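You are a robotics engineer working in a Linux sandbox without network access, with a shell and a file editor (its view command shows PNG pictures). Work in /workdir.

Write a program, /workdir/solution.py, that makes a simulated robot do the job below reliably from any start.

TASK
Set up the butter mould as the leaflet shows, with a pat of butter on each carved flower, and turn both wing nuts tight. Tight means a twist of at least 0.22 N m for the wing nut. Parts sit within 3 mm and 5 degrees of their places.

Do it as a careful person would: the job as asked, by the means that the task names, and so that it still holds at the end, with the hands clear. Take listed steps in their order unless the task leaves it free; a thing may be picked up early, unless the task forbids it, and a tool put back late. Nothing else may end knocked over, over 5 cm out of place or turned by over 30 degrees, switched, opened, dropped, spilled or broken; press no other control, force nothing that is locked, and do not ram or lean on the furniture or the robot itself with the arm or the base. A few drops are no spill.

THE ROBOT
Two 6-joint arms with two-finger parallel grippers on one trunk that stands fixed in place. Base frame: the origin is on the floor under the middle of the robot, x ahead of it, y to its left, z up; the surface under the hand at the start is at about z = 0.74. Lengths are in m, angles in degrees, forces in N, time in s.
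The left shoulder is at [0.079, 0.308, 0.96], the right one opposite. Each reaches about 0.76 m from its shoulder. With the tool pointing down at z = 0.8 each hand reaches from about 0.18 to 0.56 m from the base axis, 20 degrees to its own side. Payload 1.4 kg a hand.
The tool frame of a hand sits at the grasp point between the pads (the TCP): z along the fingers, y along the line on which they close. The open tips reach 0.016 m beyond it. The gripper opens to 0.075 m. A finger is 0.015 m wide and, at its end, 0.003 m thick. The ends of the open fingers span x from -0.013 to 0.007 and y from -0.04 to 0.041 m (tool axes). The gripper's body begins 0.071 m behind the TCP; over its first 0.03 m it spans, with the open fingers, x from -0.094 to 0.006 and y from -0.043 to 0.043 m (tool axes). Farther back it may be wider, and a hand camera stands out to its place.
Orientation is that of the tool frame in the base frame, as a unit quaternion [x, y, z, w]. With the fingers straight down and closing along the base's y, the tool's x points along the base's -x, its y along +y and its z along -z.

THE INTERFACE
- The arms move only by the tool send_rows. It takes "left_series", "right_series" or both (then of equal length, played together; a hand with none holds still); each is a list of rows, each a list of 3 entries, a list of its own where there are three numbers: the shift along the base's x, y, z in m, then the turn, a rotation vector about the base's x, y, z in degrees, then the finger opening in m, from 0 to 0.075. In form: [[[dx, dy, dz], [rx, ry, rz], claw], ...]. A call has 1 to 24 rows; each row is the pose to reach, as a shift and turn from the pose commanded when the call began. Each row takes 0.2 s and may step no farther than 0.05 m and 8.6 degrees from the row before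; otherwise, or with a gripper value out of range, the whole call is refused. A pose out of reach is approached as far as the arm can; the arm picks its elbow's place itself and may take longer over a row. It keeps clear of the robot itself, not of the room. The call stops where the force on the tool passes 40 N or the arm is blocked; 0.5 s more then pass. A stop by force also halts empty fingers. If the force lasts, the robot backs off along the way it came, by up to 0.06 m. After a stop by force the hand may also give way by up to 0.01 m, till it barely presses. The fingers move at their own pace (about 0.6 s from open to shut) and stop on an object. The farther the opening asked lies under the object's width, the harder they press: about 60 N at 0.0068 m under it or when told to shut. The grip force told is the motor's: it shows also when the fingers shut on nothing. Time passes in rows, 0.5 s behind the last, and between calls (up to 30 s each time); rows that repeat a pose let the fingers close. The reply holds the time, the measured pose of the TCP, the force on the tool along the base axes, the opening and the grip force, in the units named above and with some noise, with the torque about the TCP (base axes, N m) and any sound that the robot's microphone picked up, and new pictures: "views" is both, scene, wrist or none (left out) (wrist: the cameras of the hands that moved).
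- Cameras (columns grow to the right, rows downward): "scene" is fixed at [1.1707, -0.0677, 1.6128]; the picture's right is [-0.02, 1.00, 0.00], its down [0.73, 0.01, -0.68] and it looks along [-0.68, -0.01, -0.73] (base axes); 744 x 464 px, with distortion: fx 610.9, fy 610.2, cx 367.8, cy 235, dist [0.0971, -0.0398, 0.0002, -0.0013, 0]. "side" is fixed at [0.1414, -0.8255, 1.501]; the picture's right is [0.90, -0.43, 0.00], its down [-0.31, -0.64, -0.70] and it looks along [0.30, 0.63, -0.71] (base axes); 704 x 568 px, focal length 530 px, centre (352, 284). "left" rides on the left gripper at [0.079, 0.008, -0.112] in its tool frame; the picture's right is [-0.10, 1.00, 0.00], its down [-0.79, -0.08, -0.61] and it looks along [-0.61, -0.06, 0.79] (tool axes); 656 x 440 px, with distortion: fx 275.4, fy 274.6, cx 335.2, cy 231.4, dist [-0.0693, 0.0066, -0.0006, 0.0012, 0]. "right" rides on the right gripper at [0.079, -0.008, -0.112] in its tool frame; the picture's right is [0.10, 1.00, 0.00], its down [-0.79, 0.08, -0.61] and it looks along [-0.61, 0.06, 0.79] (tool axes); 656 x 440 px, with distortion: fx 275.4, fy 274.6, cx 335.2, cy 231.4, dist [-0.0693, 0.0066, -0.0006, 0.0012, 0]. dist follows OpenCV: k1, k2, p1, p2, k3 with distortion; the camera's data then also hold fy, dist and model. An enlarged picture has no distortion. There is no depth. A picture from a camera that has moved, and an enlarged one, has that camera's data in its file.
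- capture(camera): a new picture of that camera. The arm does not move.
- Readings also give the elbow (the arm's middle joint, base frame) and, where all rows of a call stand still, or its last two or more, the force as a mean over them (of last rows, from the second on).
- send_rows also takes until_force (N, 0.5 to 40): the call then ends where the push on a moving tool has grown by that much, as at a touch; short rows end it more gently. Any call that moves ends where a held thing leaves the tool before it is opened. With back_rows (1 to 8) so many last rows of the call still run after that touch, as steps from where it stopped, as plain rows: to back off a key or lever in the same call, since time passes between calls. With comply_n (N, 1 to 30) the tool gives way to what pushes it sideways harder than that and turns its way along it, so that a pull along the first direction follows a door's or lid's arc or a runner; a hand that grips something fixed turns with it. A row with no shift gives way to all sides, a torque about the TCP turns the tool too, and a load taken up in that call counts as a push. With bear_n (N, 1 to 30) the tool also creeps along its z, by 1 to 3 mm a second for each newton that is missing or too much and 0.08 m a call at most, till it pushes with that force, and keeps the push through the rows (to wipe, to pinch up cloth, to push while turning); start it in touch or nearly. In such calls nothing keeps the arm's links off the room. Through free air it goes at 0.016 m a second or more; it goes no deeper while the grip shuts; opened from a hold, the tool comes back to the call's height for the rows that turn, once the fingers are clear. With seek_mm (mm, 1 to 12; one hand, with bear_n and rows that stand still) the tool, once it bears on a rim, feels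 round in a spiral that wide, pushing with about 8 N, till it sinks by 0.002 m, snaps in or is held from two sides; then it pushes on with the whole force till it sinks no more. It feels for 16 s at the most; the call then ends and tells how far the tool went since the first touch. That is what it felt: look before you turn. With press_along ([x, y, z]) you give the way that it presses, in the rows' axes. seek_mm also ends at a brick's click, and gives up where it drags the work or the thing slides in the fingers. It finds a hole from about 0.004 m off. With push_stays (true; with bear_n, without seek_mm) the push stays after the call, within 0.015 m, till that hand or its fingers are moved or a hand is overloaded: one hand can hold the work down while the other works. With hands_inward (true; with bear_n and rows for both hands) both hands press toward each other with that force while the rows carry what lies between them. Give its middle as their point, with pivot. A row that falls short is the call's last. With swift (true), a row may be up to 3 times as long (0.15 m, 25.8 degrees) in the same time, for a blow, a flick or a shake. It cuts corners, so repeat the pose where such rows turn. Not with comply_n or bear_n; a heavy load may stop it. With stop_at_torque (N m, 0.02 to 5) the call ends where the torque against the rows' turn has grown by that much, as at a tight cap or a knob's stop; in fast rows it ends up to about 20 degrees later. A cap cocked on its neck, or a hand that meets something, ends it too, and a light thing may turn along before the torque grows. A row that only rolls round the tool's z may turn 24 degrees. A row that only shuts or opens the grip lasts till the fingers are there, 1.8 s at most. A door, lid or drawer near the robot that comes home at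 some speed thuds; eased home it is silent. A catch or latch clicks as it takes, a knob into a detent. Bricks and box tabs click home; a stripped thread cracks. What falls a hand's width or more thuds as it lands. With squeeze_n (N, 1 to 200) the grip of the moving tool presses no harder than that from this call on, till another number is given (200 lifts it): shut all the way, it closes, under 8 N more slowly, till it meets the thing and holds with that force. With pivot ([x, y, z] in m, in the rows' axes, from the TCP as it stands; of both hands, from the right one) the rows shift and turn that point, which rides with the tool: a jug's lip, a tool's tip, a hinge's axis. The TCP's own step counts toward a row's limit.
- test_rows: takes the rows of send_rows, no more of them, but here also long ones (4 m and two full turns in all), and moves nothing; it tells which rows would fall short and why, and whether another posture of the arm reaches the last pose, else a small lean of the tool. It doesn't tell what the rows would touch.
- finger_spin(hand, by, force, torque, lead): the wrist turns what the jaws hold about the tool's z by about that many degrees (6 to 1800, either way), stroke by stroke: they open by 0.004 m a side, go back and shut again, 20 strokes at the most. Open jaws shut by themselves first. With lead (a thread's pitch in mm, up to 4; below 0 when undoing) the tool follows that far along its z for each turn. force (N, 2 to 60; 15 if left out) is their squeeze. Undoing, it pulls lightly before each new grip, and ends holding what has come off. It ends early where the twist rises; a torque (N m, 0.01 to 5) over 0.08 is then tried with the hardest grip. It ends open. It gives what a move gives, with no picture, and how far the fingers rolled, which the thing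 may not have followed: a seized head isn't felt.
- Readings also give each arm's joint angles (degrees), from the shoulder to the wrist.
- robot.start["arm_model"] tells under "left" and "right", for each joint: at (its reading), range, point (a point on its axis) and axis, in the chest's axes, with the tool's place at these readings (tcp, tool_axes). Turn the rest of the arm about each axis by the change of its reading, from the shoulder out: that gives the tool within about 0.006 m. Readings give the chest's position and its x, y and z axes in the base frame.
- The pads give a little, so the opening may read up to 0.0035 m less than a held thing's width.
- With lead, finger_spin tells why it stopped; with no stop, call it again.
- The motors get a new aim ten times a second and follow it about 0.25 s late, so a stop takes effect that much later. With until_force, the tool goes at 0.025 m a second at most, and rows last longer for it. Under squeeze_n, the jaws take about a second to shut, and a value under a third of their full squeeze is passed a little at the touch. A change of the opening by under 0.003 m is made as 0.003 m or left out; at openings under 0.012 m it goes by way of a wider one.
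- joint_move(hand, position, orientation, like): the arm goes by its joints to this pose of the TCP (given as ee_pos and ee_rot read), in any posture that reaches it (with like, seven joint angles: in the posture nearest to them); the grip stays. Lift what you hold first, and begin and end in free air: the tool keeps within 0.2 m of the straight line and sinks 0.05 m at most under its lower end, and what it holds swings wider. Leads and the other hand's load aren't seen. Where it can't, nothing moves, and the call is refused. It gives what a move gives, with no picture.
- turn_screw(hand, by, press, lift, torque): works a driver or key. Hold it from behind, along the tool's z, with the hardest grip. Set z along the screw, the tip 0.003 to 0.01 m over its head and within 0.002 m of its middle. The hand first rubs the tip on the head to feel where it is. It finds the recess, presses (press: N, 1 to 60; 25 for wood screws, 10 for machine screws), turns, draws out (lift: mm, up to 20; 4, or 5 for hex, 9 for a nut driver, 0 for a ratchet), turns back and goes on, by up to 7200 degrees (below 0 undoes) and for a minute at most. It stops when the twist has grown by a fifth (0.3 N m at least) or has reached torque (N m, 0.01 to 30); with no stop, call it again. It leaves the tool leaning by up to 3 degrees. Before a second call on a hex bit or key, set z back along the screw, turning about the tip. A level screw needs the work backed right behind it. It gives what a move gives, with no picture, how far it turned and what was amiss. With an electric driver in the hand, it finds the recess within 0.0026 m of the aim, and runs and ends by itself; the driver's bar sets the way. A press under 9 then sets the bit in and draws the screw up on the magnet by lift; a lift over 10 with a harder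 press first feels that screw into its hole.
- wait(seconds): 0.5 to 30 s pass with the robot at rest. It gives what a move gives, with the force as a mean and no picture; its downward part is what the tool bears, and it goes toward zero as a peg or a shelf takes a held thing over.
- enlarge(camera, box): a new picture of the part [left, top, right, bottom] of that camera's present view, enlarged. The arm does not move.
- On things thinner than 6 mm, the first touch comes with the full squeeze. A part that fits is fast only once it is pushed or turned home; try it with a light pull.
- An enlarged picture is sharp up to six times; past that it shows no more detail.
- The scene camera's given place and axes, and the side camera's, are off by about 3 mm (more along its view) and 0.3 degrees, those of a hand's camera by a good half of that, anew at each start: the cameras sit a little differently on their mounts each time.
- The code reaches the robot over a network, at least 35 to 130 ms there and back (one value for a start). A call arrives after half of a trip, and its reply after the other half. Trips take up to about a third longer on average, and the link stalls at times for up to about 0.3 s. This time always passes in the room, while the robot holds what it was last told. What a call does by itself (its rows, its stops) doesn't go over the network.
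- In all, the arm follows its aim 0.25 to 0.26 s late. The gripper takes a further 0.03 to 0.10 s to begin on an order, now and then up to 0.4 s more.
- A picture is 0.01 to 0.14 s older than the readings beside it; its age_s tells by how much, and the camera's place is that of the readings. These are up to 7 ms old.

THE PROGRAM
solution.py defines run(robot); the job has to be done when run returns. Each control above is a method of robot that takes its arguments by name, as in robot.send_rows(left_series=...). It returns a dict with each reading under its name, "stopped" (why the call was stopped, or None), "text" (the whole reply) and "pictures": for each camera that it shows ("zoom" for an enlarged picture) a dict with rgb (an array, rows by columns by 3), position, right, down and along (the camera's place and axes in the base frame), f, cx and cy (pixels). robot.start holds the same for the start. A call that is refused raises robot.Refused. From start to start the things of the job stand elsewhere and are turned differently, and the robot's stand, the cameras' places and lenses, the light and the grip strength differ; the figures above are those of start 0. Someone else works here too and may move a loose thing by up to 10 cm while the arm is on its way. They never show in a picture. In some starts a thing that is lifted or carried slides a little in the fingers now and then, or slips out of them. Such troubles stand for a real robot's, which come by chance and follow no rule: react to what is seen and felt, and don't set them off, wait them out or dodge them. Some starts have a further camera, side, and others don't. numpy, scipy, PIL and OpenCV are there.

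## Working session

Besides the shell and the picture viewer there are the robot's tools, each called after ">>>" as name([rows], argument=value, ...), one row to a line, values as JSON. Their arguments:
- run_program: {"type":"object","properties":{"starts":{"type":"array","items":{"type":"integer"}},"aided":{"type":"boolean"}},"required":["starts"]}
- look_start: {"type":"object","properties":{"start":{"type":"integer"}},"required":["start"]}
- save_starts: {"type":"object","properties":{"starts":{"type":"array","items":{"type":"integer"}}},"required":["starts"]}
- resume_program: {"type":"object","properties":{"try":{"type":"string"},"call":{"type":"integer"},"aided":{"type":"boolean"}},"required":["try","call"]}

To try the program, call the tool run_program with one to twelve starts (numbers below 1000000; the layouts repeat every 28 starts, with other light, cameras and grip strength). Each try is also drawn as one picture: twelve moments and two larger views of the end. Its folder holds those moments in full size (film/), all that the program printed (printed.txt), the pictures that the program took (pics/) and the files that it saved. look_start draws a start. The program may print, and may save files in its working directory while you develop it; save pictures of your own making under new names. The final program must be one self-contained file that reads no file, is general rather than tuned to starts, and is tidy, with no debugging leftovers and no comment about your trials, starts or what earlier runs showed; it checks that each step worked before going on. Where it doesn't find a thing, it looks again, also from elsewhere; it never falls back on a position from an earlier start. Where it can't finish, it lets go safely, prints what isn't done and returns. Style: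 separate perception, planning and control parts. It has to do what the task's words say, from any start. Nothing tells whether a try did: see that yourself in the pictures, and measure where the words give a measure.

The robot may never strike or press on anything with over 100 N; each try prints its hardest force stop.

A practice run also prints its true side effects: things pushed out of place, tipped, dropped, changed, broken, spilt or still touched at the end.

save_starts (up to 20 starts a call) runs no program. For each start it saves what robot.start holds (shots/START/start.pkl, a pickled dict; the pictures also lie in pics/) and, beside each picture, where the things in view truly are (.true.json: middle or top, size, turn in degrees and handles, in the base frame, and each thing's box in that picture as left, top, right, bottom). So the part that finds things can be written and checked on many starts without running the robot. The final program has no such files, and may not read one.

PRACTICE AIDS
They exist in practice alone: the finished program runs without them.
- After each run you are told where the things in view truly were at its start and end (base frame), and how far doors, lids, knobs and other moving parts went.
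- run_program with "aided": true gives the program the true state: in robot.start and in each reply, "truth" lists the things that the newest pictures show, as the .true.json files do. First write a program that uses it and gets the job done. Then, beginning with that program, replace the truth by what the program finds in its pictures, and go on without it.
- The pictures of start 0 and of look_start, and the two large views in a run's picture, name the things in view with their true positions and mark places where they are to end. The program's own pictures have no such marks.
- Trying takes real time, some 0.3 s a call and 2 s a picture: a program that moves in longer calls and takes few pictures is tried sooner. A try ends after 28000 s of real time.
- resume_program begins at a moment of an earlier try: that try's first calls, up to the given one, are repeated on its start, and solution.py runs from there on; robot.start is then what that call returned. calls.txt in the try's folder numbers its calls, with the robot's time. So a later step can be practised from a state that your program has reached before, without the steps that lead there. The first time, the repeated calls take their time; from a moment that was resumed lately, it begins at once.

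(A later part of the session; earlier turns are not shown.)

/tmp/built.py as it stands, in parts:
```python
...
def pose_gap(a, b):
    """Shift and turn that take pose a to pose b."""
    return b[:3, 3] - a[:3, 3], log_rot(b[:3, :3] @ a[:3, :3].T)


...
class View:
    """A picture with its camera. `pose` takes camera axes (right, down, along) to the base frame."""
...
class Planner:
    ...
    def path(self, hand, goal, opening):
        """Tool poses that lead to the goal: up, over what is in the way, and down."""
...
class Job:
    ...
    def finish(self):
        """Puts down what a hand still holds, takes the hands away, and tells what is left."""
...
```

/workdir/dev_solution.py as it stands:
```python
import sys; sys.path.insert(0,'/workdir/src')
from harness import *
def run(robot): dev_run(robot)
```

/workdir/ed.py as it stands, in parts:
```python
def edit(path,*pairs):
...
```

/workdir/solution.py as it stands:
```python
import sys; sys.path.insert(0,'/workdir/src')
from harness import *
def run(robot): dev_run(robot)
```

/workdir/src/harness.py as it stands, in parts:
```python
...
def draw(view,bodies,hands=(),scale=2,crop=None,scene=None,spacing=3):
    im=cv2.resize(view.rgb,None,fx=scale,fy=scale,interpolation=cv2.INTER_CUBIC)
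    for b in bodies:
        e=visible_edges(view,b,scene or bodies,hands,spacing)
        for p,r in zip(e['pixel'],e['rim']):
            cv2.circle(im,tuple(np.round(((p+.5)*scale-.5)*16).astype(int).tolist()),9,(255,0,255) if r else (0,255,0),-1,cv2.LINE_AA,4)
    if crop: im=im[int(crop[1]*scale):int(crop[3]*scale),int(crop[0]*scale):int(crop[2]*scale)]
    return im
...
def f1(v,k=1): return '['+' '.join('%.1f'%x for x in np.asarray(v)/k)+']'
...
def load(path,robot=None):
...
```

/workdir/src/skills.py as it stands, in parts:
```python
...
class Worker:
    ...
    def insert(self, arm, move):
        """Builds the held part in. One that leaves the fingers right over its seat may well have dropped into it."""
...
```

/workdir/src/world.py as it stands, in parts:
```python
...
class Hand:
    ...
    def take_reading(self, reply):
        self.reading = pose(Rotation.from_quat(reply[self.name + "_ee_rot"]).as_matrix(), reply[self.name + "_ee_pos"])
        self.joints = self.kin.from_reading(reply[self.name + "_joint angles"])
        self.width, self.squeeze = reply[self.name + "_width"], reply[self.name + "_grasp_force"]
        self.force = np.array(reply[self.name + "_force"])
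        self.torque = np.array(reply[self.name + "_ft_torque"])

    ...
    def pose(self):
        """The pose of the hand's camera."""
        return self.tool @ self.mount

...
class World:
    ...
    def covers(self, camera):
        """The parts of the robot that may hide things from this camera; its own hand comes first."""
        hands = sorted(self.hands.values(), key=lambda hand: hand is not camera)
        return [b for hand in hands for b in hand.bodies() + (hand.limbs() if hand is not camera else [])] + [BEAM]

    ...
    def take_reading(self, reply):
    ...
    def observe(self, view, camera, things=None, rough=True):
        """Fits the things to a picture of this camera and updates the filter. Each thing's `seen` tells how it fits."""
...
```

```bash
cd /workdir/src && cat control.py world.py
```

```text
from planning import *

# ---------------------------------------------------------------- control

ROW_SHIFT, ROW_TURN, MAX_ROWS = 0.045, 8.4 * DEG, 24
CREEPS_BELOW = 36 * DEG  # With a straighter elbow the hand takes seconds to get to where it is read.


class Trouble(Exception):
    """A step did not go as planned; the job makes things safe, looks again and plans anew."""


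class FellShort(Trouble):
    """The arm could not take a pose, and its call ended there."""


class Lag:
    """How far each joint comes to rest from its aim: friction against the last motion, and sag. Learnt on the way."""

    def __init__(self):
        self.state = np.column_stack([np.array([0.13, 0.3, 0.25, 0.12, 0.2, 0.15]), np.zeros(6)]) * DEG
        self.cov = np.tile(np.diag([0.12 * DEG, 0.2 * DEG]) ** 2, (6, 1, 1))

    def lead(self, motion):
        return self.state[:, 0] * np.tanh(motion / (0.04 * DEG)) + self.state[:, 1]

    def learn(self, motion, travel, lag):
        self.cov[:, 0, 0] += (0.01 * DEG) ** 2
        self.cov[:, 1, 1] += (0.02 * DEG) ** 2 + (0.004 * travel) ** 2
        for j in np.flatnonzero(np.abs(motion) > 0.08 * DEG):
            row = np.array([np.sign(motion[j]), 1])
            gain = self.cov[j] @ row / (row @ self.cov[j] @ row + (0.06 * DEG) ** 2)
            self.state[j] += gain * np.clip(lag[j] - row @ self.state[j], -0.4 * DEG, 0.4 * DEG)
            self.cov[j] -= np.outer(gain, row @ self.cov[j])


def falls_short(reply):
    return "out of reach" in reply["text"]


def check(reply):
    if reply["stopped"]:
        raise Trouble(reply["stopped"])
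    if falls_short(reply):
        raise FellShort("a pose is out of reach")


class Arm:
    """Moves one hand by true poses and looks through its camera."""

    def __init__(self, link, world, name):
        self.link, self.world, self.name = link, world, name
        self.hand = world.hands[name]
        self.kin, self.lag = self.hand.kin, Lag()
        self.aim = self.hand.reading.copy()
        self.opening = min(self.hand.width, OPEN)
        self.picture = self.view = None
        self.adrift = False

    def rows(self, aims):
        return [[d.tolist(), (a / DEG).tolist(), self.opening] for d, a in (pose_gap(self.aim, p) for p in aims)]

    def update(self, reply, aim):
        ended = bool(reply["stopped"]) or falls_short(reply)
        self.aim = self.hand.reading.copy() if ended else aim
        self.adrift |= ended
        self.picture = reply["pictures"].get(self.name)

    def send(self, aims, opening=None, look=False, **options):
        """Plays these commanded poses. Returns whether the torque that was asked for stopped it."""
        self.opening = self.opening if opening is None else float(np.clip(opening, 0, OPEN))
        for first in range(0, len(aims), MAX_ROWS):
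            part = aims[first:first + MAX_ROWS]
            if look and first + MAX_ROWS >= len(aims):
                options["views"] = "wrist"
            reply = self.link.send_rows(**{self.name + "_series": self.rows(part)}, **options)
            self.world.take_reading(reply)
            self.update(reply, part[-1])
            if "torque grew" in (reply["stopped"] or ""):
                return True
            if self.hand.has_lost_load():
                raise Trouble("the part has left the fingers")
            check(reply)
        return False

    def aims(self, tools, pace=1.0):
        """Commanded poses that take the tool through these true poses, straight in joint space, ahead by the lag."""
        aims, aimed, was = [self.aim], self.kin.solve(self.aim)[0], self.hand.joints_for(self.hand.tool)
        for tool, before in zip(tools, [None, *tools]):
            if tool is before:
                aims.append(aims[-1])
                continue
            q = self.hand.joints_for(tool)
            goal, count = q + self.lag.lead(q - was), 1
            while True:
                leg = [aims[-1]] + [self.kin.frames(aimed + (goal - aimed) * i / count)[2] for i in range(1, count + 1)]
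                gaps = [pose_gap(a, b) for a, b in zip(leg, leg[1:])]
                over = max(max(norm(d) / ROW_SHIFT, norm(a) / ROW_TURN) for d, a in gaps) / pace
                if over <= 1 or count > 200:
                    break
                count = max(count + 1, int(count * over))
            aims, aimed, was = aims + leg[1:], goal, q
        return aims[1:]

    def go(self, tools, opening=None, pace=1.0, free=True, **options):
        """Moves through these true poses; `free` says that nothing is touched on the way."""
        before = self.hand.joints_for(self.hand.tool)
        last = self.hand.joints_for(tools[-2]) if len(tools) > 1 else before
        aims = self.aims(tools, pace)
        settling = 14 if self.kin.solve(aims[-1])[0][2] < CREEPS_BELOW else 1
        stopped = self.send(aims + aims[-1:] * settling, opening, **options)
        if free and not stopped:
            now = self.hand.joints_for(self.hand.tool)
            motion = self.hand.joints_for(tools[-1]) - last if len(tools) > 1 else now - before
            likely = self.kin.frames(now + self.lag.lead(motion))[2]
            if self.adrift or (settling == 1 and norm(pose_gap(likely, self.aim)[0]) > 0.012):
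                self.aim, self.adrift = likely, False
            elif settling == 1:
                self.lag.learn(motion, np.abs(now - before).max(), self.kin.solve(self.aim)[0] - now)
        return stopped

    def straight(self, tool, step=0.015, start=None):
        """True poses on the straight way to this one, from where the tool is or from `start`."""
        start = self.hand.tool if start is None else start
        d, a = pose_gap(start, tool)
        count = max(1, math.ceil(max(norm(d) / step, norm(a) / (ROW_TURN * 0.9))))
        return [between(start, tool, i / count) for i in range(1, count + 1)]

    def grip(self, opening, rows=1, **options):
        return self.send([self.aim] * rows, opening, **options)

    def rest(self):
        self.send([self.aim] * 2, look=True)

    def look(self):
        """Fits the model to the picture from where the hand now is."""
        self.view = View(self.picture or self.link.capture(camera=self.name)["pictures"][self.name])
        self.picture = None
        self.world.observe(self.view, self.hand)


def go_together(paths, opening=None, **options):
    """Takes the arms through their true poses, row by row."""
    for arm in paths:
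        arm.opening = arm.opening if opening is None else opening
    aims = {arm: arm.aims(tools) for arm, tools in paths.items()}
    count = max(map(len, aims.values()))
    aims = {arm: [rows[len(rows) * i // count] for i in range(count)] + rows[-1:] for arm, rows in aims.items()}
    for first in range(0, count + 1, MAX_ROWS):
        parts = {arm: rows[first:first + MAX_ROWS] for arm, rows in aims.items()}
        reply = next(iter(aims)).link.send_rows(**{arm.name + "_series": arm.rows(p) for arm, p in parts.items()}, **options)
        next(iter(aims)).world.take_reading(reply)
        for arm, part in parts.items():
            arm.update(reply, part[-1])
        check(reply)
from scipy.linalg import block_diag
from vision import *
from kin import *

TABLE = 0.74


def nudged(m, twist):
    """The pose m shifted and turned in its own axes."""
    return m @ pose(exp_rot(twist[3:]), twist[:3])


def carried(rot, lever):
    """Takes a shift and turn given in the axes rot to base axes, about a point that lies `lever` further on."""
    return np.block([[rot, np.cross(rot.T, lever).T], [np.zeros((3, 3)), rot]])


def locate_by_fingers(view, opening):
    """The pose of a hand's camera in the tool frame, from the outline of the fingers, and its covariance."""
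    fingers = hand_bodies(np.eye(4), opening)[1:]
    mover = Mover(view, view.pose[:3, 3])
    prior = spread(1.6, 0.15)
    search([view], fingers, mover, prior, tries=600)
    left = fit([view], fingers, [mover], prior, blurs=(2.0, 1.2, 0.8), spacing=2.0)
    axes = np.kron(np.eye(2), view.pose[:3, :3])
    return view.pose, axes.T @ left @ axes + spread(0.2, 0.02)


class FixedCamera:
    """The scene or side camera, with the correction to its given pose."""

    def __init__(self, name, picture):
        self.name, self.view = name, View(picture)
        self.pose = self.view.pose
        self.prior = spread((3, 3, 6), 0.35)

    def box_round(self, points, least=130):
        """The part of the picture to enlarge for these points, or None if they are out of view."""
        self.view.pose = self.pose
        pixels, size = self.view.project(points)[0], np.array([self.view.width, self.view.height])
        if not self.view.inside(pixels).any():
            return None
        half = size / size[0] * min(max(((np.ptp(pixels, axis=0) + 16) / size * size[0]).max(), least), size[0]) / 2
        middle = np.clip((pixels.min(0) + pixels.max(0)) / 2, half, size - half)
        return [int(v) for v in (*(middle - half), *(middle + half))]

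    def correct(self, step):
        self.pose = nudged(self.pose, step)


class Hand:
    """Where a hand truly is: its readings, and what the pictures have shown to be wrong with them."""

    OFFSET, JOINTS, TOOL, SLACK, MOUNT = slice(0, 6), slice(0, 22), slice(22, 28), slice(28, 34), slice(34, 40)
    USUAL = np.array([0, 35, 70, 60, 0, 0]) * DEG
    LEAST_BEND = 18 * DEG
    PLAY = np.array([0.2, 0.12, 0.15, 0.25, 0.35, 0.35]) * DEG

    def __init__(self, name, start):
        self.name = name
        model = start["arm_model"][name]
        self.kin = Kinematics(model, np.array(start["chest position"]))
        self.error, self.load, self.load_width = np.zeros(40), None, 0.0
        self.links = [make_box("link", 38, 42, length / MM + 70, 0).done()
                      for length in (0.1, self.kin.upper, self.kin.fore, self.kin.neck)]
        self.take_reading(start)
        view = View(start["pictures"][name])
        view.pose = inv(self.kin.frames(self.kin.from_reading(model["at"]))[2]) @ view.pose
        self.given_mount, mount_cov = locate_by_fingers(view, self.width)
        sigmas = np.array([1, 2.5, 2.5, 3, 3, 3] + [0.1, 0.15, 0.5, 1] + [1.2] * 6 + [0.7] * 6) * DEG
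        self.prior = block_diag(np.diag(sigmas ** 2), spread(1.5, 0.3), self.slack_cov(), mount_cov)

    def take_reading(self, reply):
        self.reading = pose(Rotation.from_quat(reply[self.name + "_ee_rot"]).as_matrix(), reply[self.name + "_ee_pos"])
        self.joints = self.kin.from_reading(reply[self.name + "_joint angles"])
        self.width, self.squeeze = reply[self.name + "_width"], reply[self.name + "_grasp_force"]
        self.force = np.array(reply[self.name + "_force"])
        self.torque = np.array(reply[self.name + "_ft_torque"])

    def has_lost_load(self):
        if self.load is not None and self.load.kind == "butter pat":
            return self.squeeze < 0.7
        return self.load is not None and self.width < min(self.load_width - 4 * MM, self.load_width * 0.6)

    def weight_torques(self, q):
        points, axes, tool = self.kin.frames(q)
        masses = [(1.3, (points[1] + points[2]) / 2), (1.0, (points[2] + points[3]) / 2), (0.85, points[4]),
                  (0.65, apply(tool, [-0.04, 0, -0.1]))]
        moments = [sum(m * (c - points[j]) for m, c in masses[j - 1:]) for j in range(1, 5)]
        return (np.cross(moments, -9.81 * UP) * axes[1:5]).sum(1)

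    def joint_terms(self, q):
        """What a joint's error is made of: an offset, sag under weight, and a trend over its range."""
        sag = np.eye(6)[:, 1:5] * self.weight_torques(q)
        return np.hstack([np.eye(6), sag, np.diag(q - self.USUAL), np.diag((q - self.USUAL) ** 2 / 2)])

    def joint_error(self, q):
        return self.joint_terms(q) @ self.error[self.JOINTS]

    def true_tool(self, q):
        return nudged(self.kin.frames(q + self.joint_error(q))[2], self.error[self.TOOL] + self.error[self.SLACK])

    def joints_for(self, tool):
        """The joint readings at which the tool truly has this pose, within their ranges and short of a straight elbow."""
        true = self.kin.solve(tool @ inv(nudged(np.eye(4), self.error[self.TOOL] + self.error[self.SLACK])))[0]
        read = true - self.joint_error(true - self.joint_error(true - self.error[self.OFFSET]))
        read += np.array([0, -0.49, 1, -0.51, 0, 0]) * max(0.0, self.LEAST_BEND - read[2])
        return np.clip(read, self.kin.low + 1.5 * DEG, self.kin.high - 1.5 * DEG)

    @property
    def tool(self):
        return self.true_tool(self.joints) @ inv(self.kin.frames(self.joints)[2]) @ self.reading

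    @property
    def mount(self):
        return nudged(self.given_mount, self.error[self.MOUNT])

    @property
    def pose(self):
        """The pose of the hand's camera."""
        return self.tool @ self.mount

    def slack_cov(self):
        rows = np.kron(np.eye(2), self.reading[:3, :3].T) @ self.kin.jacobian(self.joints) * self.PLAY
        return rows @ rows.T + spread(0.6, 0.1)

    def tool_rows(self, point):
        """How the tool shifts at this point and turns, for each term of the error."""
        tool, rows = self.tool, np.zeros((6, len(self.error)))
        lever = point - tool[:3, 3]
        jacobian = carried(np.eye(3), lever) @ self.kin.jacobian(self.joints + self.joint_error(self.joints))
        rows[:, self.JOINTS] = jacobian @ self.joint_terms(self.joints)
        rows[:, self.TOOL] = rows[:, self.SLACK] = carried(tool[:3, :3], lever)
        return rows

    def correct(self, step):
        self.error = self.error + step

    def bodies(self):
        return hand_bodies(self.tool, self.width)

    def limbs(self):
        """Rough bodies of the arm and the camera, which may stand in another camera's view."""
        points, axes, _ = self.kin.frames(self.joints + self.joint_error(self.joints))
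        ends, found = [points[1] - UP * 0.1, *points[1:5]], [Body(BRACKET, self.tool)]
        for a, b, shape in zip(ends, ends[1:], self.links):
            along = unit(b - a)
            found.append(Body(shape, pose(np.column_stack([np.cross(axes[1], along), axes[1], along]), a - along * 0.035)))
        return found


class Thing(Body):
    """A part on the table, in the mould (`base` is set) or in a hand (`holder` is set, `grip` is its pose there)."""

    def __init__(self, shape, where):
        super().__init__(shape, where)
        self.kind = shape.name
        self.holder = self.grip = self.base = None
        self.seen, self.tried_grasps, self.strikes, self.shoves = (0.0, 0.0), [], 0, 0
        self.lost, self.handled, self.guesses = False, False, []

    def fits(self, least=0.62):
        """Whether the last picture agreed with the pose, or showed too little of the thing to tell."""
        return self.seen[0] > least or self.seen[1] < 10

    @property
    def centre(self):
        return apply(self.pose, UP * self.shape.size[2] / 2)

    def correct(self, step):
        if self.holder:
            self.grip = moved(self.grip, step[:3], step[3:])
        else:
            self.pose = moved(self.pose, step[:3], step[3:])


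class World:
    """A Kalman filter over the cameras' and the arms' errors and the poses of the things."""

    def __init__(self, start):
        self.hands = {name: Hand(name, start) for name in ("left", "right")}
        self.cameras = {name: FixedCamera(name, p) for name, p in start["pictures"].items() if name not in self.hands}
        self.things, self.slots, self.cov = [], {}, np.zeros((0, 0))
        for item in (*self.hands.values(), *self.cameras.values()):
            self.reset(item, item.prior)

    def reset(self, item, cov):
        """Forgets what the filter knew of the item and gives it this covariance."""
        if item not in self.slots:
            self.slots[item] = np.arange(len(self.cov), len(self.cov) + len(cov))
            self.cov = block_diag(self.cov, cov)
        at = self.slots[item]
        self.cov[at], self.cov[:, at] = 0, 0
        self.cov[np.ix_(at, at)] = cov

    def add(self, thing, cov):
        self.things.append(thing)
        self.reset(thing, cov)
        return thing

    @property
    def known(self):
        return [t for t in self.things if not (t.base or t).lost]

    def of_kind(self, kind):
        return [t for t in self.things if t.kind == kind]

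    def covers(self, camera):
        """The parts of the robot that may hide things from this camera; its own hand comes first."""
        hands = sorted(self.hands.values(), key=lambda hand: hand is not camera)
        return [b for hand in hands for b in hand.bodies() + (hand.limbs() if hand is not camera else [])] + [BEAM]

    def state(self):
        return self.cov.copy(), [(item, {k: v.copy() for k, v in vars(item).items() if k in ("pose", "grip", "error")
                                         and v is not None}) for item in self.slots]

    def restore(self, state):
        self.cov = state[0].copy()
        for item, values in state[1]:
            vars(item).update({k: v.copy() for k, v in values.items()})

    def loosen(self, thing, cov):
        """The thing may have been pushed, and with it all that is built on it. A held one may have slid."""
        rows = np.zeros((len(self.cov), 6))
        for t in self.things:
            if t is thing or t.base is thing:
                rows[self.slots[t]] = carried(np.eye(3), t.pose[:3, 3] - thing.pose[:3, 3])
        self.cov += rows @ cov @ rows.T

    def jolt(self, thing):
        """A held thing has touched something: it may have shifted between the pads, and the arm has given way."""
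        self.loosen(thing, spread((0.4, 0.02, 0.4), (0.05, 3 if thing.kind == "butter pat" else 0.5, 0.05)))
        self.slacken(thing.holder, 1)
        for base in self.of_kind("base"):
            self.loosen(base, spread((0.25, 0.25, 0), (0, 0, 0.1)))

    def slacken(self, hand, times):
        slack = self.slots[hand][Hand.SLACK]
        self.cov[np.ix_(slack, slack)] += hand.slack_cov() * times

    def take_reading(self, reply):
        for hand in self.hands.values():
            before = hand.joints
            hand.take_reading(reply)
            travel = np.abs(hand.joints - before).max() / DEG
            keep, at = math.exp(-travel / 25), self.slots[hand][Hand.SLACK]
            hand.error[Hand.SLACK] *= keep
            self.cov[at] *= keep
            self.cov[:, at] *= keep
            self.cov[np.ix_(at, at)] += hand.slack_cov() * (1 - keep ** 2 + min(travel, 1) * 0.4 + 0.01)
        self.follow_hands()

    def follow_hands(self):
        for t in self.things:
            if t.holder:
                t.pose = t.holder.tool @ t.grip

    def rows(self, item, pivot):
        """How the item (for a hand: its camera) shifts and turns about the pivot, for each term of the state."""
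        rows = np.zeros((6, len(self.cov)))
        at, lever = self.slots[item], pivot - item.pose[:3, 3]
        if isinstance(item, Hand):
            rows[:, at] = item.tool_rows(pivot)
            rows[:, at[Hand.MOUNT]] = carried(item.pose[:3, :3], lever)
        elif isinstance(item, FixedCamera):
            rows[:, at] = carried(item.pose[:3, :3], lever)
        elif item.holder:
            rows[:, self.slots[item.holder]] = item.holder.tool_rows(pivot)
            rows[:, at] = carried(item.holder.tool[:3, :3], lever)
        else:
            rows[:, at] = carried(np.eye(3), lever)
        return rows

    def doubt(self, item, other):
        """Covariance of the item's pose relative to the other's, about the item's origin."""
        rows = self.rows(item, item.pose[:3, 3]) - self.rows(other, item.pose[:3, 3])
        return rows @ self.cov @ rows.T

    def take(self, thing, hand, grip, cov):
        thing.holder, thing.grip, thing.base, thing.lost = hand, grip, None, False
        hand.load, hand.load_width = thing, hand.width
        self.reset(thing, cov)
        self.follow_hands()

    def put(self, thing, where, cov, beside=None):
        """The thing stands free at this pose, known as well as cov says, relative to `beside` if that is given."""
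        if thing.holder:
            thing.holder.load = None
        thing.holder = thing.grip = None
        thing.pose, thing.shape, thing.strikes, thing.lost, thing.handled = where, SHAPES[thing.kind], 0, False, True
        self.reset(thing, cov)
        if beside:
            rows, at = self.rows(beside, where[:3, 3]), self.slots[thing]
            shared = rows @ self.cov
            self.cov[at] += shared
            self.cov[:, at] += shared.T
            self.cov[np.ix_(at, at)] += shared @ rows.T

    def relocate(self, thing, where, cov, beside):
        """The thing was found at this pose, or half a turn from it; what is built on it has gone along."""
        if thing.kind != "wing nut" and where[2, 2] > 0.7:
            where = min(where, where @ pose(rot_z(math.pi)), key=lambda m: norm(pose_gap(thing.pose, m)[1]))
        riders = [(t, where @ inv(thing.pose) @ t.pose) for t in self.things if t.base is thing]
        self.put(thing, where, cov, beside)
        for t, there in riders:
            self.put(t, there, spread(0.5, 0.5), thing)

    def correct(self, step):
        for item, at in self.slots.items():
            item.correct(step[at])
        self.follow_hands()

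    def sight(self, view, camera, thing, pixel):
        """Takes in that the thing's middle shows at this pixel, if that is credible. Returns whether it was."""
        view.pose, at = camera.pose, thing.centre
        rows = pull_rows(view, np.array([at, at]), np.eye(2), at) @ (self.rows(thing, at) - self.rows(camera, at))
        miss, scatter = pixel - view.project(at)[0], rows @ self.cov @ rows.T + np.eye(2) * 2.5 ** 2
        credible = miss @ np.linalg.solve(scatter, miss) < 14
        if credible:
            gain = np.linalg.solve(scatter, rows @ self.cov).T
            self.cov = self.cov - gain @ scatter @ gain.T
            self.correct(gain @ miss)
        return credible

    def observe(self, view, camera, things=None, rough=True):
        """Fits the things to a picture of this camera and updates the filter. Each thing's `seen` tells how it fits."""
        view.pose = camera.pose
        scene, covers, shown = self.known, self.covers(camera), []
        for t in scene if things is None else things:
            t.seen = (0.0, 0.0)
            if len(visible_edges(view, t, scene, covers)["pixel"]) >= 10:
                shown.append(t)
        if not shown:
            return
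        pivot = camera.tool[:3, 3] if isinstance(camera, Hand) else view.pose[:3, 3]
        movers = [Mover(view, pivot)] + [Mover(t, t.pose[:3, 3]) for t in shown]
        rows = np.vstack([self.rows(item, m.pivot) for item, m in zip([camera] + shown, movers)])
        prior = rows @ self.cov @ rows.T + np.kron(np.eye(len(movers)), spread(0.03, 0.01))
        if rough:
            self.find_roughly(view, camera, movers, prior, [Mover(b, pivot) for b in covers[:3 * isinstance(camera, Hand)]], covers)
        left = fit([view], shown, movers, prior, scene, covers)
        for t in shown:
            t.seen = support(view, t, scene, covers)
        good = [t for t in shown if t.seen[0] > 0.55]
        if len(good) < len(shown):
            left = fit([view], good, movers, prior, scene, covers, blurs=(1.3, 1.0))
        found = np.concatenate([m.state for m in movers])
        fitted = view.pose
        for m in movers[1:]:
            m.set(np.zeros(6))
        gain = np.linalg.solve(prior, rows @ self.cov).T
        step = gain @ found
        self.cov = self.cov - gain @ (prior - left) @ gain.T
        self.cov = (self.cov + self.cov.T) / 2
        self.correct(step)
        if isinstance(camera, Hand):
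            rest = inv(camera.tool) @ fitted @ inv(camera.mount)
            camera.error[Hand.SLACK] += np.concatenate([rest[:3, 3], log_rot(rest[:3, :3])])
            self.follow_hands()

    def find_roughly(self, view, camera, movers, prior, riders, covers):
        """Brings the camera, then each thing, within the fit's reach, where the filter is less sure than that."""
        def blur(i, cov):
            pts = apply(movers[i].thing.pose, movers[i].thing.shape.corners[::3])
            pts = pts[view.project(pts)[1] > 0.03]
            rows = np.vstack([pull_rows(view, pts, np.tile(a, (len(pts), 1)), movers[i].pivot) for a in np.eye(2)])
            return math.sqrt(np.median(((rows @ cov) * rows).sum(1))) if len(pts) else 0.0

        def settle(i):
            """Takes mover i as known: the others follow as far as they are bound to it."""
            nonlocal prior
            at = np.arange(6 * i, 6 * i + 6)
            gain = np.linalg.solve(prior[np.ix_(at, at)] + np.eye(6) * 1e-10, prior[at]).T
            step = (gain @ (movers[i].state - expected[i])).reshape(-1, 6)
            prior = prior - gain @ prior[at]
            for j in waiting:
                expected[j] += step[j]
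                movers[j].set(expected[j].copy())

        def own(i):
            return prior[6 * i:6 * i + 6, 6 * i:6 * i + 6]

        expected = np.zeros((len(movers), 6))
        waiting = sorted(range(1, len(movers)), key=lambda i: -norm(movers[i].thing.shape.size))
        given = prior - prior[:, :6] @ np.linalg.solve(prior[:6, :6], prior[:6])
        steady = [i for i in waiting if movers[i].thing.holder is not camera
                  and np.trace(given[6 * i:6 * i + 3, 6 * i:6 * i + 3]) < (6 * MM) ** 2]
        if steady:
            i = max(steady, key=lambda i: norm(movers[i].thing.shape.size) / norm(movers[i].pivot - view.pose[:3, 3]))
            cov = self.doubt(movers[i].thing, camera)
            if blur(i, cov) > 2.0:
                about = carried(np.eye(3), movers[0].pivot - movers[i].pivot)
                search([view], [movers[j].thing for j in steady], movers[0], 1.5 * about @ cov @ about.T, self.known, covers)
                for m in riders:
                    m.set(movers[0].state)
            held = [j for j in waiting if j not in steady]
            waiting, rest = held, waiting
            settle(0)
            waiting = rest
        while waiting:
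            i = waiting.pop(0)
            thing = movers[i].thing
            cov = own(i) if steady else self.doubt(thing, camera)
            if thing.holder and np.trace(cov[:3, :3]) > (6 * MM) ** 2:
                try_out(view, movers[i], cov, self.known, covers)
                settle(i)
            elif blur(i, cov) > 2.5:
                search([view], [thing], movers[i], cov, self.known, covers, tries=1000)
                settle(i)
```

```bash
cd /workdir/src && cat > t_side.py <<'E'
import sys,glob
from harness import *
for run in sys.argv[1:]:
    st=pickle.load(open(f'/workdir/runs/{run}/start.pkl','rb'))
    if 'side' not in st['pictures']: print(run,'no side'); continue
    ck=sorted(glob.glob(f'/workdir/runs/{run}/ck/*.pkl'))[0]
    job=load(ck); w=job.world
    for h in w.hands.values(): h.take_reading(st)
    cam=w.cameras['side']; v=View(st['pictures']['side']); p0=cam.pose.copy()
    t0=time.process_time(); w.observe(v,cam); d,a=pose_gap(p0,cam.pose)
    print(run,'%.1fs'%(time.process_time()-t0),f1(d,MM),f1(a,DEG),' '.join('%s %.2f/%d'%(t.kind[:4],*t.seen) for t in w.things))
    v.pose=cam.pose
    cv2.imwrite(f'/tmp/side_{run}.png',draw(v,[t for t in w.things if t.seen[1]],w.covers(cam),scene=w.things,spacing=3)[...,::-1])
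E
python t_side.py 062_start29 062_start30 062_start40 062_start43 063_start19 063_start4 063_start34 063_start36 061_start13 061_start18; timeout 300 python t_plan.py 0 2>&1 | tail -5 | cut -c1-200
```

```text
062_start29 0.4s [-0.3 -1.3 3.8] [0.0 0.2 0.2] base 0.96/52 leaf 0.98/156 pres 1.00/54 butt 0.98/23 butt 1.00/23 pres 0.91/31 pres 0.99/26 carv 0.00/0 carv 1.00/34 wing 0.93/23 wing 0.98/22 boar 0.94/50 long 0.97/43 long 0.88/64 cros 0.96/35 cros 0.93/35 cros 0.99/39 slat 0.97/85
062_start30 0.3s [-1.8 1.8 1.4] [-0.3 0.0 -0.1] base 0.96/76 leaf 0.90/173 pres 1.00/62 butt 0.99/24 butt 0.99/23 pres 0.97/38 pres 0.88/50 carv 1.00/22 carv 1.00/34 wing 0.92/23 wing 1.00/20 boar 0.96/59 long 0.97/63 long 0.98/72 cros 0.99/35 cros 0.98/38 cros 0.95/38 slat 1.00/78
062_start40 0.3s [3.3 -1.0 -2.6] [-0.2 0.2 -0.0] pres 1.00/93 pres 0.84/50 wing 0.90/23 wing 0.98/25 pres 0.97/54 carv 0.81/47 butt 0.99/25 butt 1.00/25 carv 0.74/30 base 0.92/285 boar 0.92/121 long 0.96/65 long 1.00/69 cros 1.00/23 cros 1.00/30 cros 0.95/31 slat 0.96/72
062_start43 0.2s [1.8 1.1 -0.0] [-0.0 -0.1 0.2] base 0.83/150 pres 1.00/71 butt 0.92/15 butt 1.00/14 pres 0.00/0 pres 1.00/35 carv 1.00/18 carv 0.00/0 wing 0.00/0 wing 0.94/17 boar 0.96/43 long 0.97/59 long 0.99/65 cros 1.00/32 cros 1.00/36 cros 1.00/43 slat 0.98/68
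063_start19 0.3s [-4.5 -0.7 4.7] [-0.2 0.4 -0.3] base 0.95/80 leaf 0.94/178 pres 1.00/106 butt 0.93/25 butt 0.85/8 pres 0.81/26 pres 0.85/48 carv 0.94/35 carv 0.85/29 wing 0.85/21 wing 0.98/23 boar 0.96/65 long 0.89/64 long 0.98/74 cros 0.97/34 cros 0.95/33 cros 0.96/32 slat 0.89/59
063_start4 0.4s [1.0 2.6 -0.0] [-0.0 0.4 -0.1] pres 0.96/50 pres 0.96/57 carv 1.00/41 wing 0.94/33 wing 0.94/16 base 0.99/271 butt 0.99/26 butt 0.97/27 pres 0.87/108 carv 0.98/41 leaf 0.86/217 boar 0.93/133 long 1.00/98 long 1.00/51 cros 0.97/36 cros 0.93/37 cros 0.94/44 slat 0.98/76
063_start34 0.3s [-3.8 -3.3 5.3] [0.2 0.3 -0.1] base 0.82/118 pres 1.00/43 butt 0.98/15 butt 1.00/11 pres 0.98/36 pres 0.94/16 carv 0.85/26 carv 0.00/0 wing 0.89/21 wing 0.98/19 leaf 1.00/126 boar 0.94/46 long 0.72/66 long 0.96/70 cros 0.96/35 cros 0.95/36 cros 0.99/37 slat 0.98/48
063_start36 0.3s [2.0 -2.3 0.5] [0.1 0.1 -0.2] pres 1.00/24 carv 1.00/27 base 0.98/180 butt 0.00/0 butt 0.00/0 pres 0.93/24 carv 1.00/23 wing 0.94/14 pres 1.00/29 wing 0.97/20 leaf 0.92/145 boar 0.94/43 long 0.99/81 long 0.98/73 cros 0.98/24 cros 0.99/32 cros 0.96/29 slat 0.99/25
061_start13 0.4s [-1.2 2.7 4.0] [0.1 0.3 0.3] base 0.79/172 leaf 0.85/182 pres 1.00/19 butt 1.00/14 butt 0.00/0 pres 0.00/0 pres 0.99/29 carv 0.99/35 carv 0.96/26 wing 1.00/25 wing 0.93/16 boar 0.88/51 long 0.99/97 long 0.99/83 cros 0.97/44 cros 0.99/31 cros 1.00/17 slat 0.00/0
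061_start18 0.3s [1.9 0.4 2.6] [-0.1 -0.1 -0.3] pres 0.99/146 butt 1.00/33 butt 1.00/36 pres 0.98/56 carv 1.00/13 carv 1.00/38 wing 0.96/29 wing 0.99/34 pres 1.00/43 base 0.97/208 leaf 0.97/146 boar 0.00/0 long 0.00/0 long 0.00/0 cros 0.00/0 cros 0.00/0 cros 0.00/0 slat 0.91/123
python3.13: can't open file '/workdir/src/t_plan.py': [Errno 2] No such file or directory
```

```bash
cd /workdir/src && cat > /tmp/e3.py <<'E'
import sys; sys.path.insert(0,'/workdir'); sys.path.insert(0,'/workdir/src')
from ed import edit
edit('job', ('''            except (Trouble, self.worker.link.Refused) as trouble:
                print("Trouble:", trouble)
                troubles, shaken''','''            except Stuck:
                raise
            except Exception as trouble:
                print("Trouble:", trouble)
                troubles, shaken'''),
('''            except (Trouble, self.worker.link.Refused) as trouble:
                print("Trouble:", trouble)
        left''','''            except Exception as trouble:
                print("Trouble:", trouble)
        left'''),
('''    finally:
        job.finish()''','''    job.finish()'''))
edit('harness', ("""        except Trouble as e: print('[%d] TROUBLE'%s.worker.link.n,e); raise
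""","""        except Trouble as e: print('[%d] TROUBLE'%s.worker.link.n,e); raise
        except Stuck: raise
        except Exception: import traceback; print('CRASH',traceback.format_exc()); raise
"""))
E
cd /workdir; python /tmp/e3.py; ls /workdir/*.py; (time timeout 400 python t_plan.py 0) 2>&1 | tail -6 | cut -c1-200; sed -n 296,398p src/skills.py
```

```text
/workdir/build.py
/workdir/crop.py
/workdir/dev.py
/workdir/dev_solution.py
/workdir/ed.py
/workdir/lay.py
/workdir/mont.py
/workdir/replay.py
/workdir/solution.py
/workdir/t_apart.py
/workdir/t_arms.py
/workdir/t_ba.py
/workdir/t_beam.py
/workdir/t_but.py
/workdir/t_but2.py
/workdir/t_but3.py
/workdir/t_but4.py
/workdir/t_cmd.py
/workdir/t_col.py
/workdir/t_det.py
/workdir/t_det2.py
/workdir/t_det3.py
/workdir/t_dim.py
/workdir/t_dims.py
/workdir/t_err.py
/workdir/t_fail.py
/workdir/t_far.py
/workdir/t_fing.py
/workdir/t_fing2.py
/workdir/t_fit.py
/workdir/t_go.py
/workdir/t_guard.py
/workdir/t_guard2.py
/workdir/t_jerr.py
/workdir/t_jerr2.py
/workdir/t_kin.py
/workdir/t_limb.py
/workdir/t_look.py
/workdir/t_loop.py
/workdir/t_map.py
/workdir/t_map2.py
/workdir/t_noise.py
/workdir/t_nut.py
/workdir/t_nut2.py
/workdir/t_open.py
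/workdir/t_pat.py
/workdir/t_plan.py
/workdir/t_plan2.py
/workdir/t_rake.py
/workdir/t_rows.py
/workdir/t_slid.py
/workdir/t_spot.py
/workdir/t_stuck.py
/workdir/t_truth.py
/workdir/topdown.py
0 ~prl(20,0.0) ~prr(9,0.0) ~cal!(54,0.2) ~wir_!(35,8.4) ~wir(-9,0.2) ~wir_(29,7.9) ~wir(-9,0.0) BASE [320.0 -30.0] -90 (0.073, 'gap 102', '0s') ..............7s

real	0m7.513s
user	0m7.069s
sys	0m0.424s
        self.travel(arm, raised(way[0], 0.005), look=False)
        arm.grip(0, 3, squeeze_n=2)
        move.droop = droop
        arm.go(way, free=False)
        arm.grip(0, 3, squeeze_n=200)
        self.world.take(bar, arm.hand, about(PAD, rot_y(droop)) @ inv(move.tool), spread((2, 0.2, 2), (0.4, 3, 0.4)))
        arm.go(arm.straight(raised(arm.hand.tool, 0.02)), look=True)
        self.watch(arm, bar)

    def rake(self, arm, move):
        """Draws a far part nearer with the end of the bar, which is then to go back to where it lay."""
        bar, (thing, pull) = move.thing, move.rakes
        start = moved(move.place @ move.tool @ about(PAD, rot_y(DROOP)) @ inv(move.tool), -thing.pose[:3, 3])
        move.rakes, move.goal, move.place = None, None, bar.guesses[0]
        thing.shoves += 1

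        def tool(height, part=0.0):
            return moved(start, thing.pose[:3, 3] + UP * height + pull * part) @ inv(bar.grip)

        self.swing(arm, move, DROOP)
        self.travel(arm, tool(0.04))
        self.watch(arm, bar, thing)
        arm.go(arm.straight(tool(0.01)), look=True)
        self.watch(arm, bar, thing)
        self.glance(thing)
        self.note("grasp", arm, tool(0.01))
        low, end = -5 * MM, 1 + 0.02 / norm(pull)
        way = arm.straight(tool(low), 0.005) + arm.straight(tool(low, end), 0.008, tool(low))
        arm.go(way + arm.straight(tool(0.04, end - 0.1), 0.012, way[-1]), free=False)
        self.take_as_shoved(thing, pull * 0.9)

    def take_as_shoved(self, thing, push):
        there = moved(thing.pose, push)
        self.world.put(thing, there, resting_doubt(thing, there, 15, 15))
        thing.lost, thing.guesses, thing.tried_grasps = True, [there], []

    def nudge(self, thing, hand, tool, push):
        """Pushes a part clear of its neighbours with the fingertips."""
        arm, start = self.call_on(hand), moved(tool, -thing.pose[:3, 3])
        self.travel(arm, raised(tool, 0.06), POKING)
        self.watch(arm, thing)
        arm.go(arm.straight(moved(start, thing.pose[:3, 3] + UP * 0.025)), look=True)
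        self.watch(arm, thing)
        start = moved(start, thing.pose[:3, 3])
        end = moved(start, push + unit(push) * 0.01)
        self.take_as_shoved(thing, push)
        arm.go(arm.straight(start, 0.006) + arm.straight(end, 0.005, start) + arm.straight(raised(end, 0.05), 0.01, end), free=False)

    def deliver(self, move):
        """Takes the part in the hand to its seat or to its place on the table."""
        arm = self.call_on(move.hand)
        move.tries += 1
        if move.rakes:
            self.rake(arm, move)
        if move.droop:
            self.swing(arm, move, 0)
        if not move.goal:
            self.put_down(arm, move)
        elif move.thing.kind == "wing nut":
            self.start_nut(arm, move)
        else:
            self.insert(arm, move)

    def withdraw(self, arm):
        """Lifts a hand that is down among the things; an empty one opens a little first."""
        if arm.hand.tool[2, 3] < TABLE + 0.17:
            if not arm.hand.load:
                arm.go([arm.hand.tool], min(arm.hand.width + 0.012, OPEN), free=False)
            with contextlib.suppress(FellShort):
                arm.go(arm.straight(raised(arm.hand.tool, 0.04), 0.008))

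    def misfit(self, thing, place):
        """How far the part's lower corners are from over their places, and how high the highest is above its place."""
        corners = np.array([(x, y, 0) for x in (-0.5, 0.5) for y in (-0.5, 0.5)]) * thing.shape.size
        gaps = apply(inv(place) @ thing.pose, corners) - corners
        return np.abs(gaps[:, :2]).max(), gaps[:, 2].max()

    def hover(self, arm, thing, local, height, tolerance):
        """Brings the held part over its seat, and corrects it by eye."""
        for _ in range(3):
            arm.go(arm.straight(self.base.pose @ raised(local, height) @ inv(thing.grip), 0.008), look=True)
            self.watch(arm, thing, self.base)
            if self.misfit(thing, self.base.pose @ local)[0] < tolerance:
                break
        self.note("align", thing, self.base.pose @ local)

    def peck(self, arm, thing, local, entry, depth):
        """Lowers the part past an entry. Where it lands on the rim, the picture shows how to aim the next try."""
        offset, limit, rng = np.zeros(3), np.array([4 * MM, 4 * MM, 2 * DEG]), np.random.default_rng(0)

        def tool(height):
            return self.base.pose @ local @ pose(rot_z(offset[2]), (*offset[:2], height)) @ inv(thing.grip)

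        for attempt in range(12):
            above = tool(entry + 4 * MM)
            arm.go([above] * 3 + arm.straight(tool(depth), 0.0025, above), pace=0.3, free=False, look=True)
            self.world.jolt(thing)
            self.watch(arm, thing, self.base)
            if attempt % 3 == 1 or thing.kind == "butter pat":
                self.glance(thing)
            self.note("down", thing, self.base.pose @ local, entry, depth, arm.hand.force, offset)
            at = inv(self.base.pose @ local) @ thing.pose
            tipped_up = thing.kind == "butter pat" and at[2, 2] < math.cos(2.5 * DEG)
```

```bash
cd /workdir && cp dev_solution.py solution.py && rm -rf v/src_backup8 && cp -r src v/src_backup8 && df -h /workdir | tail -1
```

```text
/dev/vda        252G   23G   59G  28% /
```

>>> run_program(starts=[31,35,37,38], aided=true)

```text
start 31: the program ran to its end; ended at 1162 s after 458 calls; force stops 0; side effects: none; picture: runs/064_start31/film.png
truly, at the start (base frame, m): mould base middle [0.481, -0.015, 0.8], turned -87.0 degrees; long side middle [0.375, 0.404, 0.776], turned -9.0 degrees; long side middle [0.368, 0.355, 0.776], turned -9.0 degrees; cross board middle [0.36, 0.306, 0.773], turned -9.0 degrees; cross board middle [0.352, 0.256, 0.773], turned -9.0 degrees; cross board middle [0.345, 0.207, 0.773], turned -9.0 degrees; carved plate middle [0.543, 0.42, 0.746], turned -51.0 degrees; butter pat middle [0.366, -0.286, 0.762], turned -1.0 degrees; pressing block middle [0.528, 0.279, 0.756], turned -10.0 degrees; carved plate middle [0.518, -0.24, 0.746], turned 33.0 degrees; butter pat middle [0.365, -0.372, 0.762], turned -1.0 degrees; pressing block middle [0.595, -0.492, 0.756], turned -109.0 degrees; press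 bar middle [0.259, -0.282, 0.747], turned -98.0 degrees; wing nut middle [0.358, 0.014, 0.749], turned 55.0 degrees; wing nut middle [0.284, 0.021, 0.749], turned -166.0 degrees; board stand middle [0.36, 0.306, 0.75], turned -99.0 degrees
truly, at the end (base frame, m): mould base middle [0.393, -0.004, 0.8], turned -90.0 degrees; long side middle [0.422, -0.003, 0.786], turned -90.0 degrees; long side middle [0.364, -0.004, 0.786], turned -90.0 degrees; cross board middle [0.393, -0.004, 0.789], turned 0.0 degrees; cross board middle [0.393, 0.075, 0.789], turned 0.0 degrees; cross board middle [0.394, -0.082, 0.789], turned 0.0 degrees; carved plate middle [0.393, 0.035, 0.77], turned -90.0 degrees; butter pat middle [0.395, 0.033, 0.79], turned 90.0 degrees; pressing block middle [0.393, -0.042, 0.82], turned -90.0 degrees; butter pat middle [0.393, -0.045, 0.79], turned 90.0 degrees; pressing block middle [0.393, 0.037, 0.82], turned -90.0 degrees; press bar middle [0.392, -0.003, 0.844], turned 90.0 degrees; wing nut middle [0.393, 0.114, 0.862], turned -130.0 degrees; wing nut middle [0.393, -0.122, 0.862], turned -70.0 degrees; little fir middle [0.33, -0.64, 0.767], turned -90.0 degrees; board stand middle [0.36, 0.306, 0.75], turned -99.0 degrees
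calls 458 troubles 2 [] The mould is set up and both wing nuts are tight.

start 35: the program ran to its end; ended at 1074 s after 513 calls; force stops 0; side effects: py figure0 tipped; bm butter1 broken; py figure0 was pushed out of place; picture: runs/064_start35/film.png
truly, at the start (base frame, m): mould base middle [0.527, -0.044, 0.8], turned -81.0 degrees; long side middle [0.362, 0.342, 0.776], turned 2.0 degrees; long side middle [0.364, 0.292, 0.776], turned 2.0 degrees; cross board middle [0.365, 0.242, 0.773], turned 2.0 degrees; cross board middle [0.367, 0.192, 0.773], turned 2.0 degrees; cross board middle [0.368, 0.142, 0.773], turned 2.0 degrees; carved plate middle [0.66, 0.258, 0.746], turned 163.0 degrees; butter pat middle [0.479, -0.291, 0.762], turned -8.0 degrees; pressing block middle [0.341, 0.003, 0.756], turned 1.0 degrees; carved plate middle [0.4, -0.516, 0.746], turned -35.0 degrees; butter pat middle [0.468, -0.376, 0.762], turned -8.0 degrees; pressing block middle [0.63, -0.435, 0.756], turned 91.0 degrees; press bar middle [0.348, -0.269, 0.747], turned 88.0 degrees; wing nut middle [0.384, 0.062, 0.749], turned 13.0 degrees; wing nut middle [0.352, -0.076, 0.749], turned -170.0 degrees; board stand middle [0.365, 0.242, 0.75], turned -88.0 degrees
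truly, at the end (base frame, m): mould base middle [0.379, -0.061, 0.8], turned -90.0 degrees; long side middle [0.408, -0.061, 0.786], turned -90.0 degrees; long side middle [0.35, -0.061, 0.786], turned -90.0 degrees; cross board middle [0.379, -0.061, 0.789], turned 0.0 degrees; cross board middle [0.379, 0.017, 0.789], turned 0.0 degrees; cross board middle [0.378, -0.14, 0.789], turned 0.0 degrees; carved plate middle [0.38, -0.022, 0.77], turned 90.0 degrees; butter pat middle [0.381, -0.098, 0.79], turned -90.0 degrees; pressing block middle [0.551, 0.316, 0.756], turned -1.0 degrees; carved plate middle [0.379, -0.1, 0.77], turned 90.0 degrees; butter pat middle [0.564, -0.087, 0.754], turned 159.0 degrees; pressing block middle [0.63, -0.435, 0.756], turned 91.0 degrees; press bar middle [0.344, -0.377, 0.747], turned 80.0 degrees; wing nut middle [0.508, 0.196, 0.751], turned 80.0 degrees; wing nut middle [0.482, -0.479, 0.751], turned 60.0 degrees; board stand middle [0.365, 0.242, 0.75], turned -88.0 degrees
calls 513 troubles 15 ['CRASH Traceback (most recent call last):', 'CRASH Traceback (most recent call last):', 'CRASH Traceback (most recent call last):', 'CRASH Traceback (most recent call last):', 'CRASH Traceback (most recent call last):', 'CRASH Traceback (most recent call last):', 'CRASH Traceback (most recent call last):', 'CRASH Traceback (most recent call last):', 'CRASH Traceback (most recent call last):', 'CRASH Traceback (most recent call last):', 'CRASH Traceback (most recent call last):', 'CRASH Traceback (most recent call last):', 'CRASH Traceback (most recent call last):', 'CRASH Traceback (most recent call last):', 'CRASH Traceback (most recent call last):', 'CRASH Traceback (most recent call last):', 'STUCK too many tries have failed']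 Not done: butter pat, pressing block, pressing block, press bar, wing nut, wing nut

start 37: the program ran to its end; ended at 364 s after 125 calls; force stops 0; side effects: none; picture: runs/064_start37/film.png
truly, at the start (base frame, m): mould base middle [0.462, -0.016, 0.8], turned -81.0 degrees; long side middle [0.362, 0.397, 0.776], turned -1.0 degrees; long side middle [0.361, 0.347, 0.776], turned -1.0 degrees; cross board middle [0.36, 0.297, 0.773], turned -1.0 degrees; cross board middle [0.36, 0.247, 0.773], turned -1.0 degrees; cross board middle [0.359, 0.197, 0.773], turned -1.0 degrees; carved plate middle [0.513, 0.238, 0.746], turned 38.0 degrees; butter pat middle [0.434, -0.234, 0.762], turned -6.0 degrees; pressing block middle [0.67, 0.363, 0.756], turned -72.0 degrees; carved plate middle [0.413, -0.449, 0.746], turned -161.0 degrees; butter pat middle [0.424, -0.32, 0.762], turned -6.0 degrees; pressing block middle [0.592, -0.33, 0.756], turned 78.0 degrees; press bar middle [0.284, -0.156, 0.747], turned -85.0 degrees; wing nut middle [0.621, -0.116, 0.749], turned -74.0 degrees; wing nut middle [0.272, 0.111, 0.749], turned 92.0 degrees; butter slate middle [0.429, -0.277, 0.744], turned -96.0 degrees
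truly, at the end (base frame, m): mould base middle [0.394, 0.002, 0.807], turned -87.0 degrees; long side middle [0.362, 0.397, 0.776], turned -1.0 degrees; long side middle [0.361, 0.347, 0.776], turned -1.0 degrees; cross board middle [0.36, 0.297, 0.773], turned -1.0 degrees; cross board middle [0.36, 0.247, 0.773], turned -1.0 degrees; cross board middle [0.359, 0.197, 0.773], turned -1.0 degrees; carved plate middle [0.513, 0.238, 0.746], turned 38.0 degrees; butter pat middle [0.434, -0.234, 0.762], turned -6.0 degrees; pressing block middle [0.67, 0.363, 0.756], turned -72.0 degrees; carved plate middle [0.396, -0.035, 0.775], turned -87.0 degrees; butter pat middle [0.424, -0.32, 0.762], turned -6.0 degrees; pressing block middle [0.592, -0.33, 0.756], turned 78.0 degrees; press bar middle [0.285, -0.157, 0.747], turned -85.0 degrees; wing nut middle [0.345, -0.559, 0.751], turned -18.0 degrees; wing nut middle [0.419, 0.135, 0.749], turned -155.0 degrees; board stand middle [0.36, 0.297, 0.75], turned -91.0 degrees
calls 125 troubles 2 ['STUCK there is no way to fetch a carved plate'] Not done: carved plate, long side, long side, cross board, cross board, cross board, butter pat, butter pat, pressing block, pressing block, press bar

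start 38: the program ran to its end; ended at 1331 s after 538 calls; force stops 0; side effects: bm butter1 broken; picture: runs/064_start38/film.png
truly, at the start (base frame, m): mould base middle [0.482, 0.051, 0.8], turned -86.0 degrees; long side middle [0.374, 0.446, 0.776], turned 7.0 degrees; long side middle [0.38, 0.396, 0.776], turned 7.0 degrees; cross board middle [0.386, 0.347, 0.773], turned 7.0 degrees; cross board middle [0.392, 0.297, 0.773], turned 7.0 degrees; cross board middle [0.398, 0.247, 0.773], turned 7.0 degrees; carved plate middle [0.533, 0.374, 0.746], turned -21.0 degrees; butter pat middle [0.401, -0.21, 0.762], turned 2.0 degrees; pressing block middle [0.514, 0.254, 0.756], turned 58.0 degrees; carved plate middle [0.711, -0.362, 0.746], turned -66.0 degrees; butter pat middle [0.404, -0.296, 0.762], turned 2.0 degrees; pressing block middle [0.528, -0.192, 0.756], turned -116.0 degrees; press bar middle [0.281, -0.263, 0.747], turned -93.0 degrees; wing nut middle [0.311, 0.105, 0.749], turned 132.0 degrees; wing nut middle [0.335, 0.007, 0.749], turned -174.0 degrees; butter slate middle [0.402, -0.253, 0.744], turned -88.0 degrees
truly, at the end (base frame, m): mould base middle [0.382, 0.044, 0.8], turned -89.0 degrees; long side middle [0.41, 0.045, 0.786], turned -89.0 degrees; long side middle [0.352, 0.044, 0.786], turned -89.0 degrees; cross board middle [0.381, 0.045, 0.789], turned 1.0 degrees; cross board middle [0.383, -0.033, 0.789], turned 1.0 degrees; cross board middle [0.38, 0.123, 0.789], turned 1.0 degrees; carved plate middle [0.382, 0.006, 0.77], turned -89.0 degrees; butter pat middle [0.381, 0.004, 0.79], turned 91.0 degrees; pressing block middle [0.544, 0.253, 0.756], turned 58.0 degrees; carved plate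 middle [0.38, 0.084, 0.77], turned 91.0 degrees; butter pat middle [0.413, -0.29, 0.762], turned 7.0 degrees; pressing block middle [0.528, -0.192, 0.756], turned -116.0 degrees; press bar middle [0.281, -0.263, 0.747], turned -93.0 degrees; wing nut middle [0.525, 0.441, 0.751], turned 100.0 degrees; wing nut middle [0.484, -0.42, 0.751], turned 66.0 degrees; little fir middle [0.38, -0.59, 0.767], turned -90.0 degrees
calls 538 troubles 31 ['STUCK too many tries have failed'] Not done: butter pat, pressing block, pressing block, press bar, wing nut, wing nut
```

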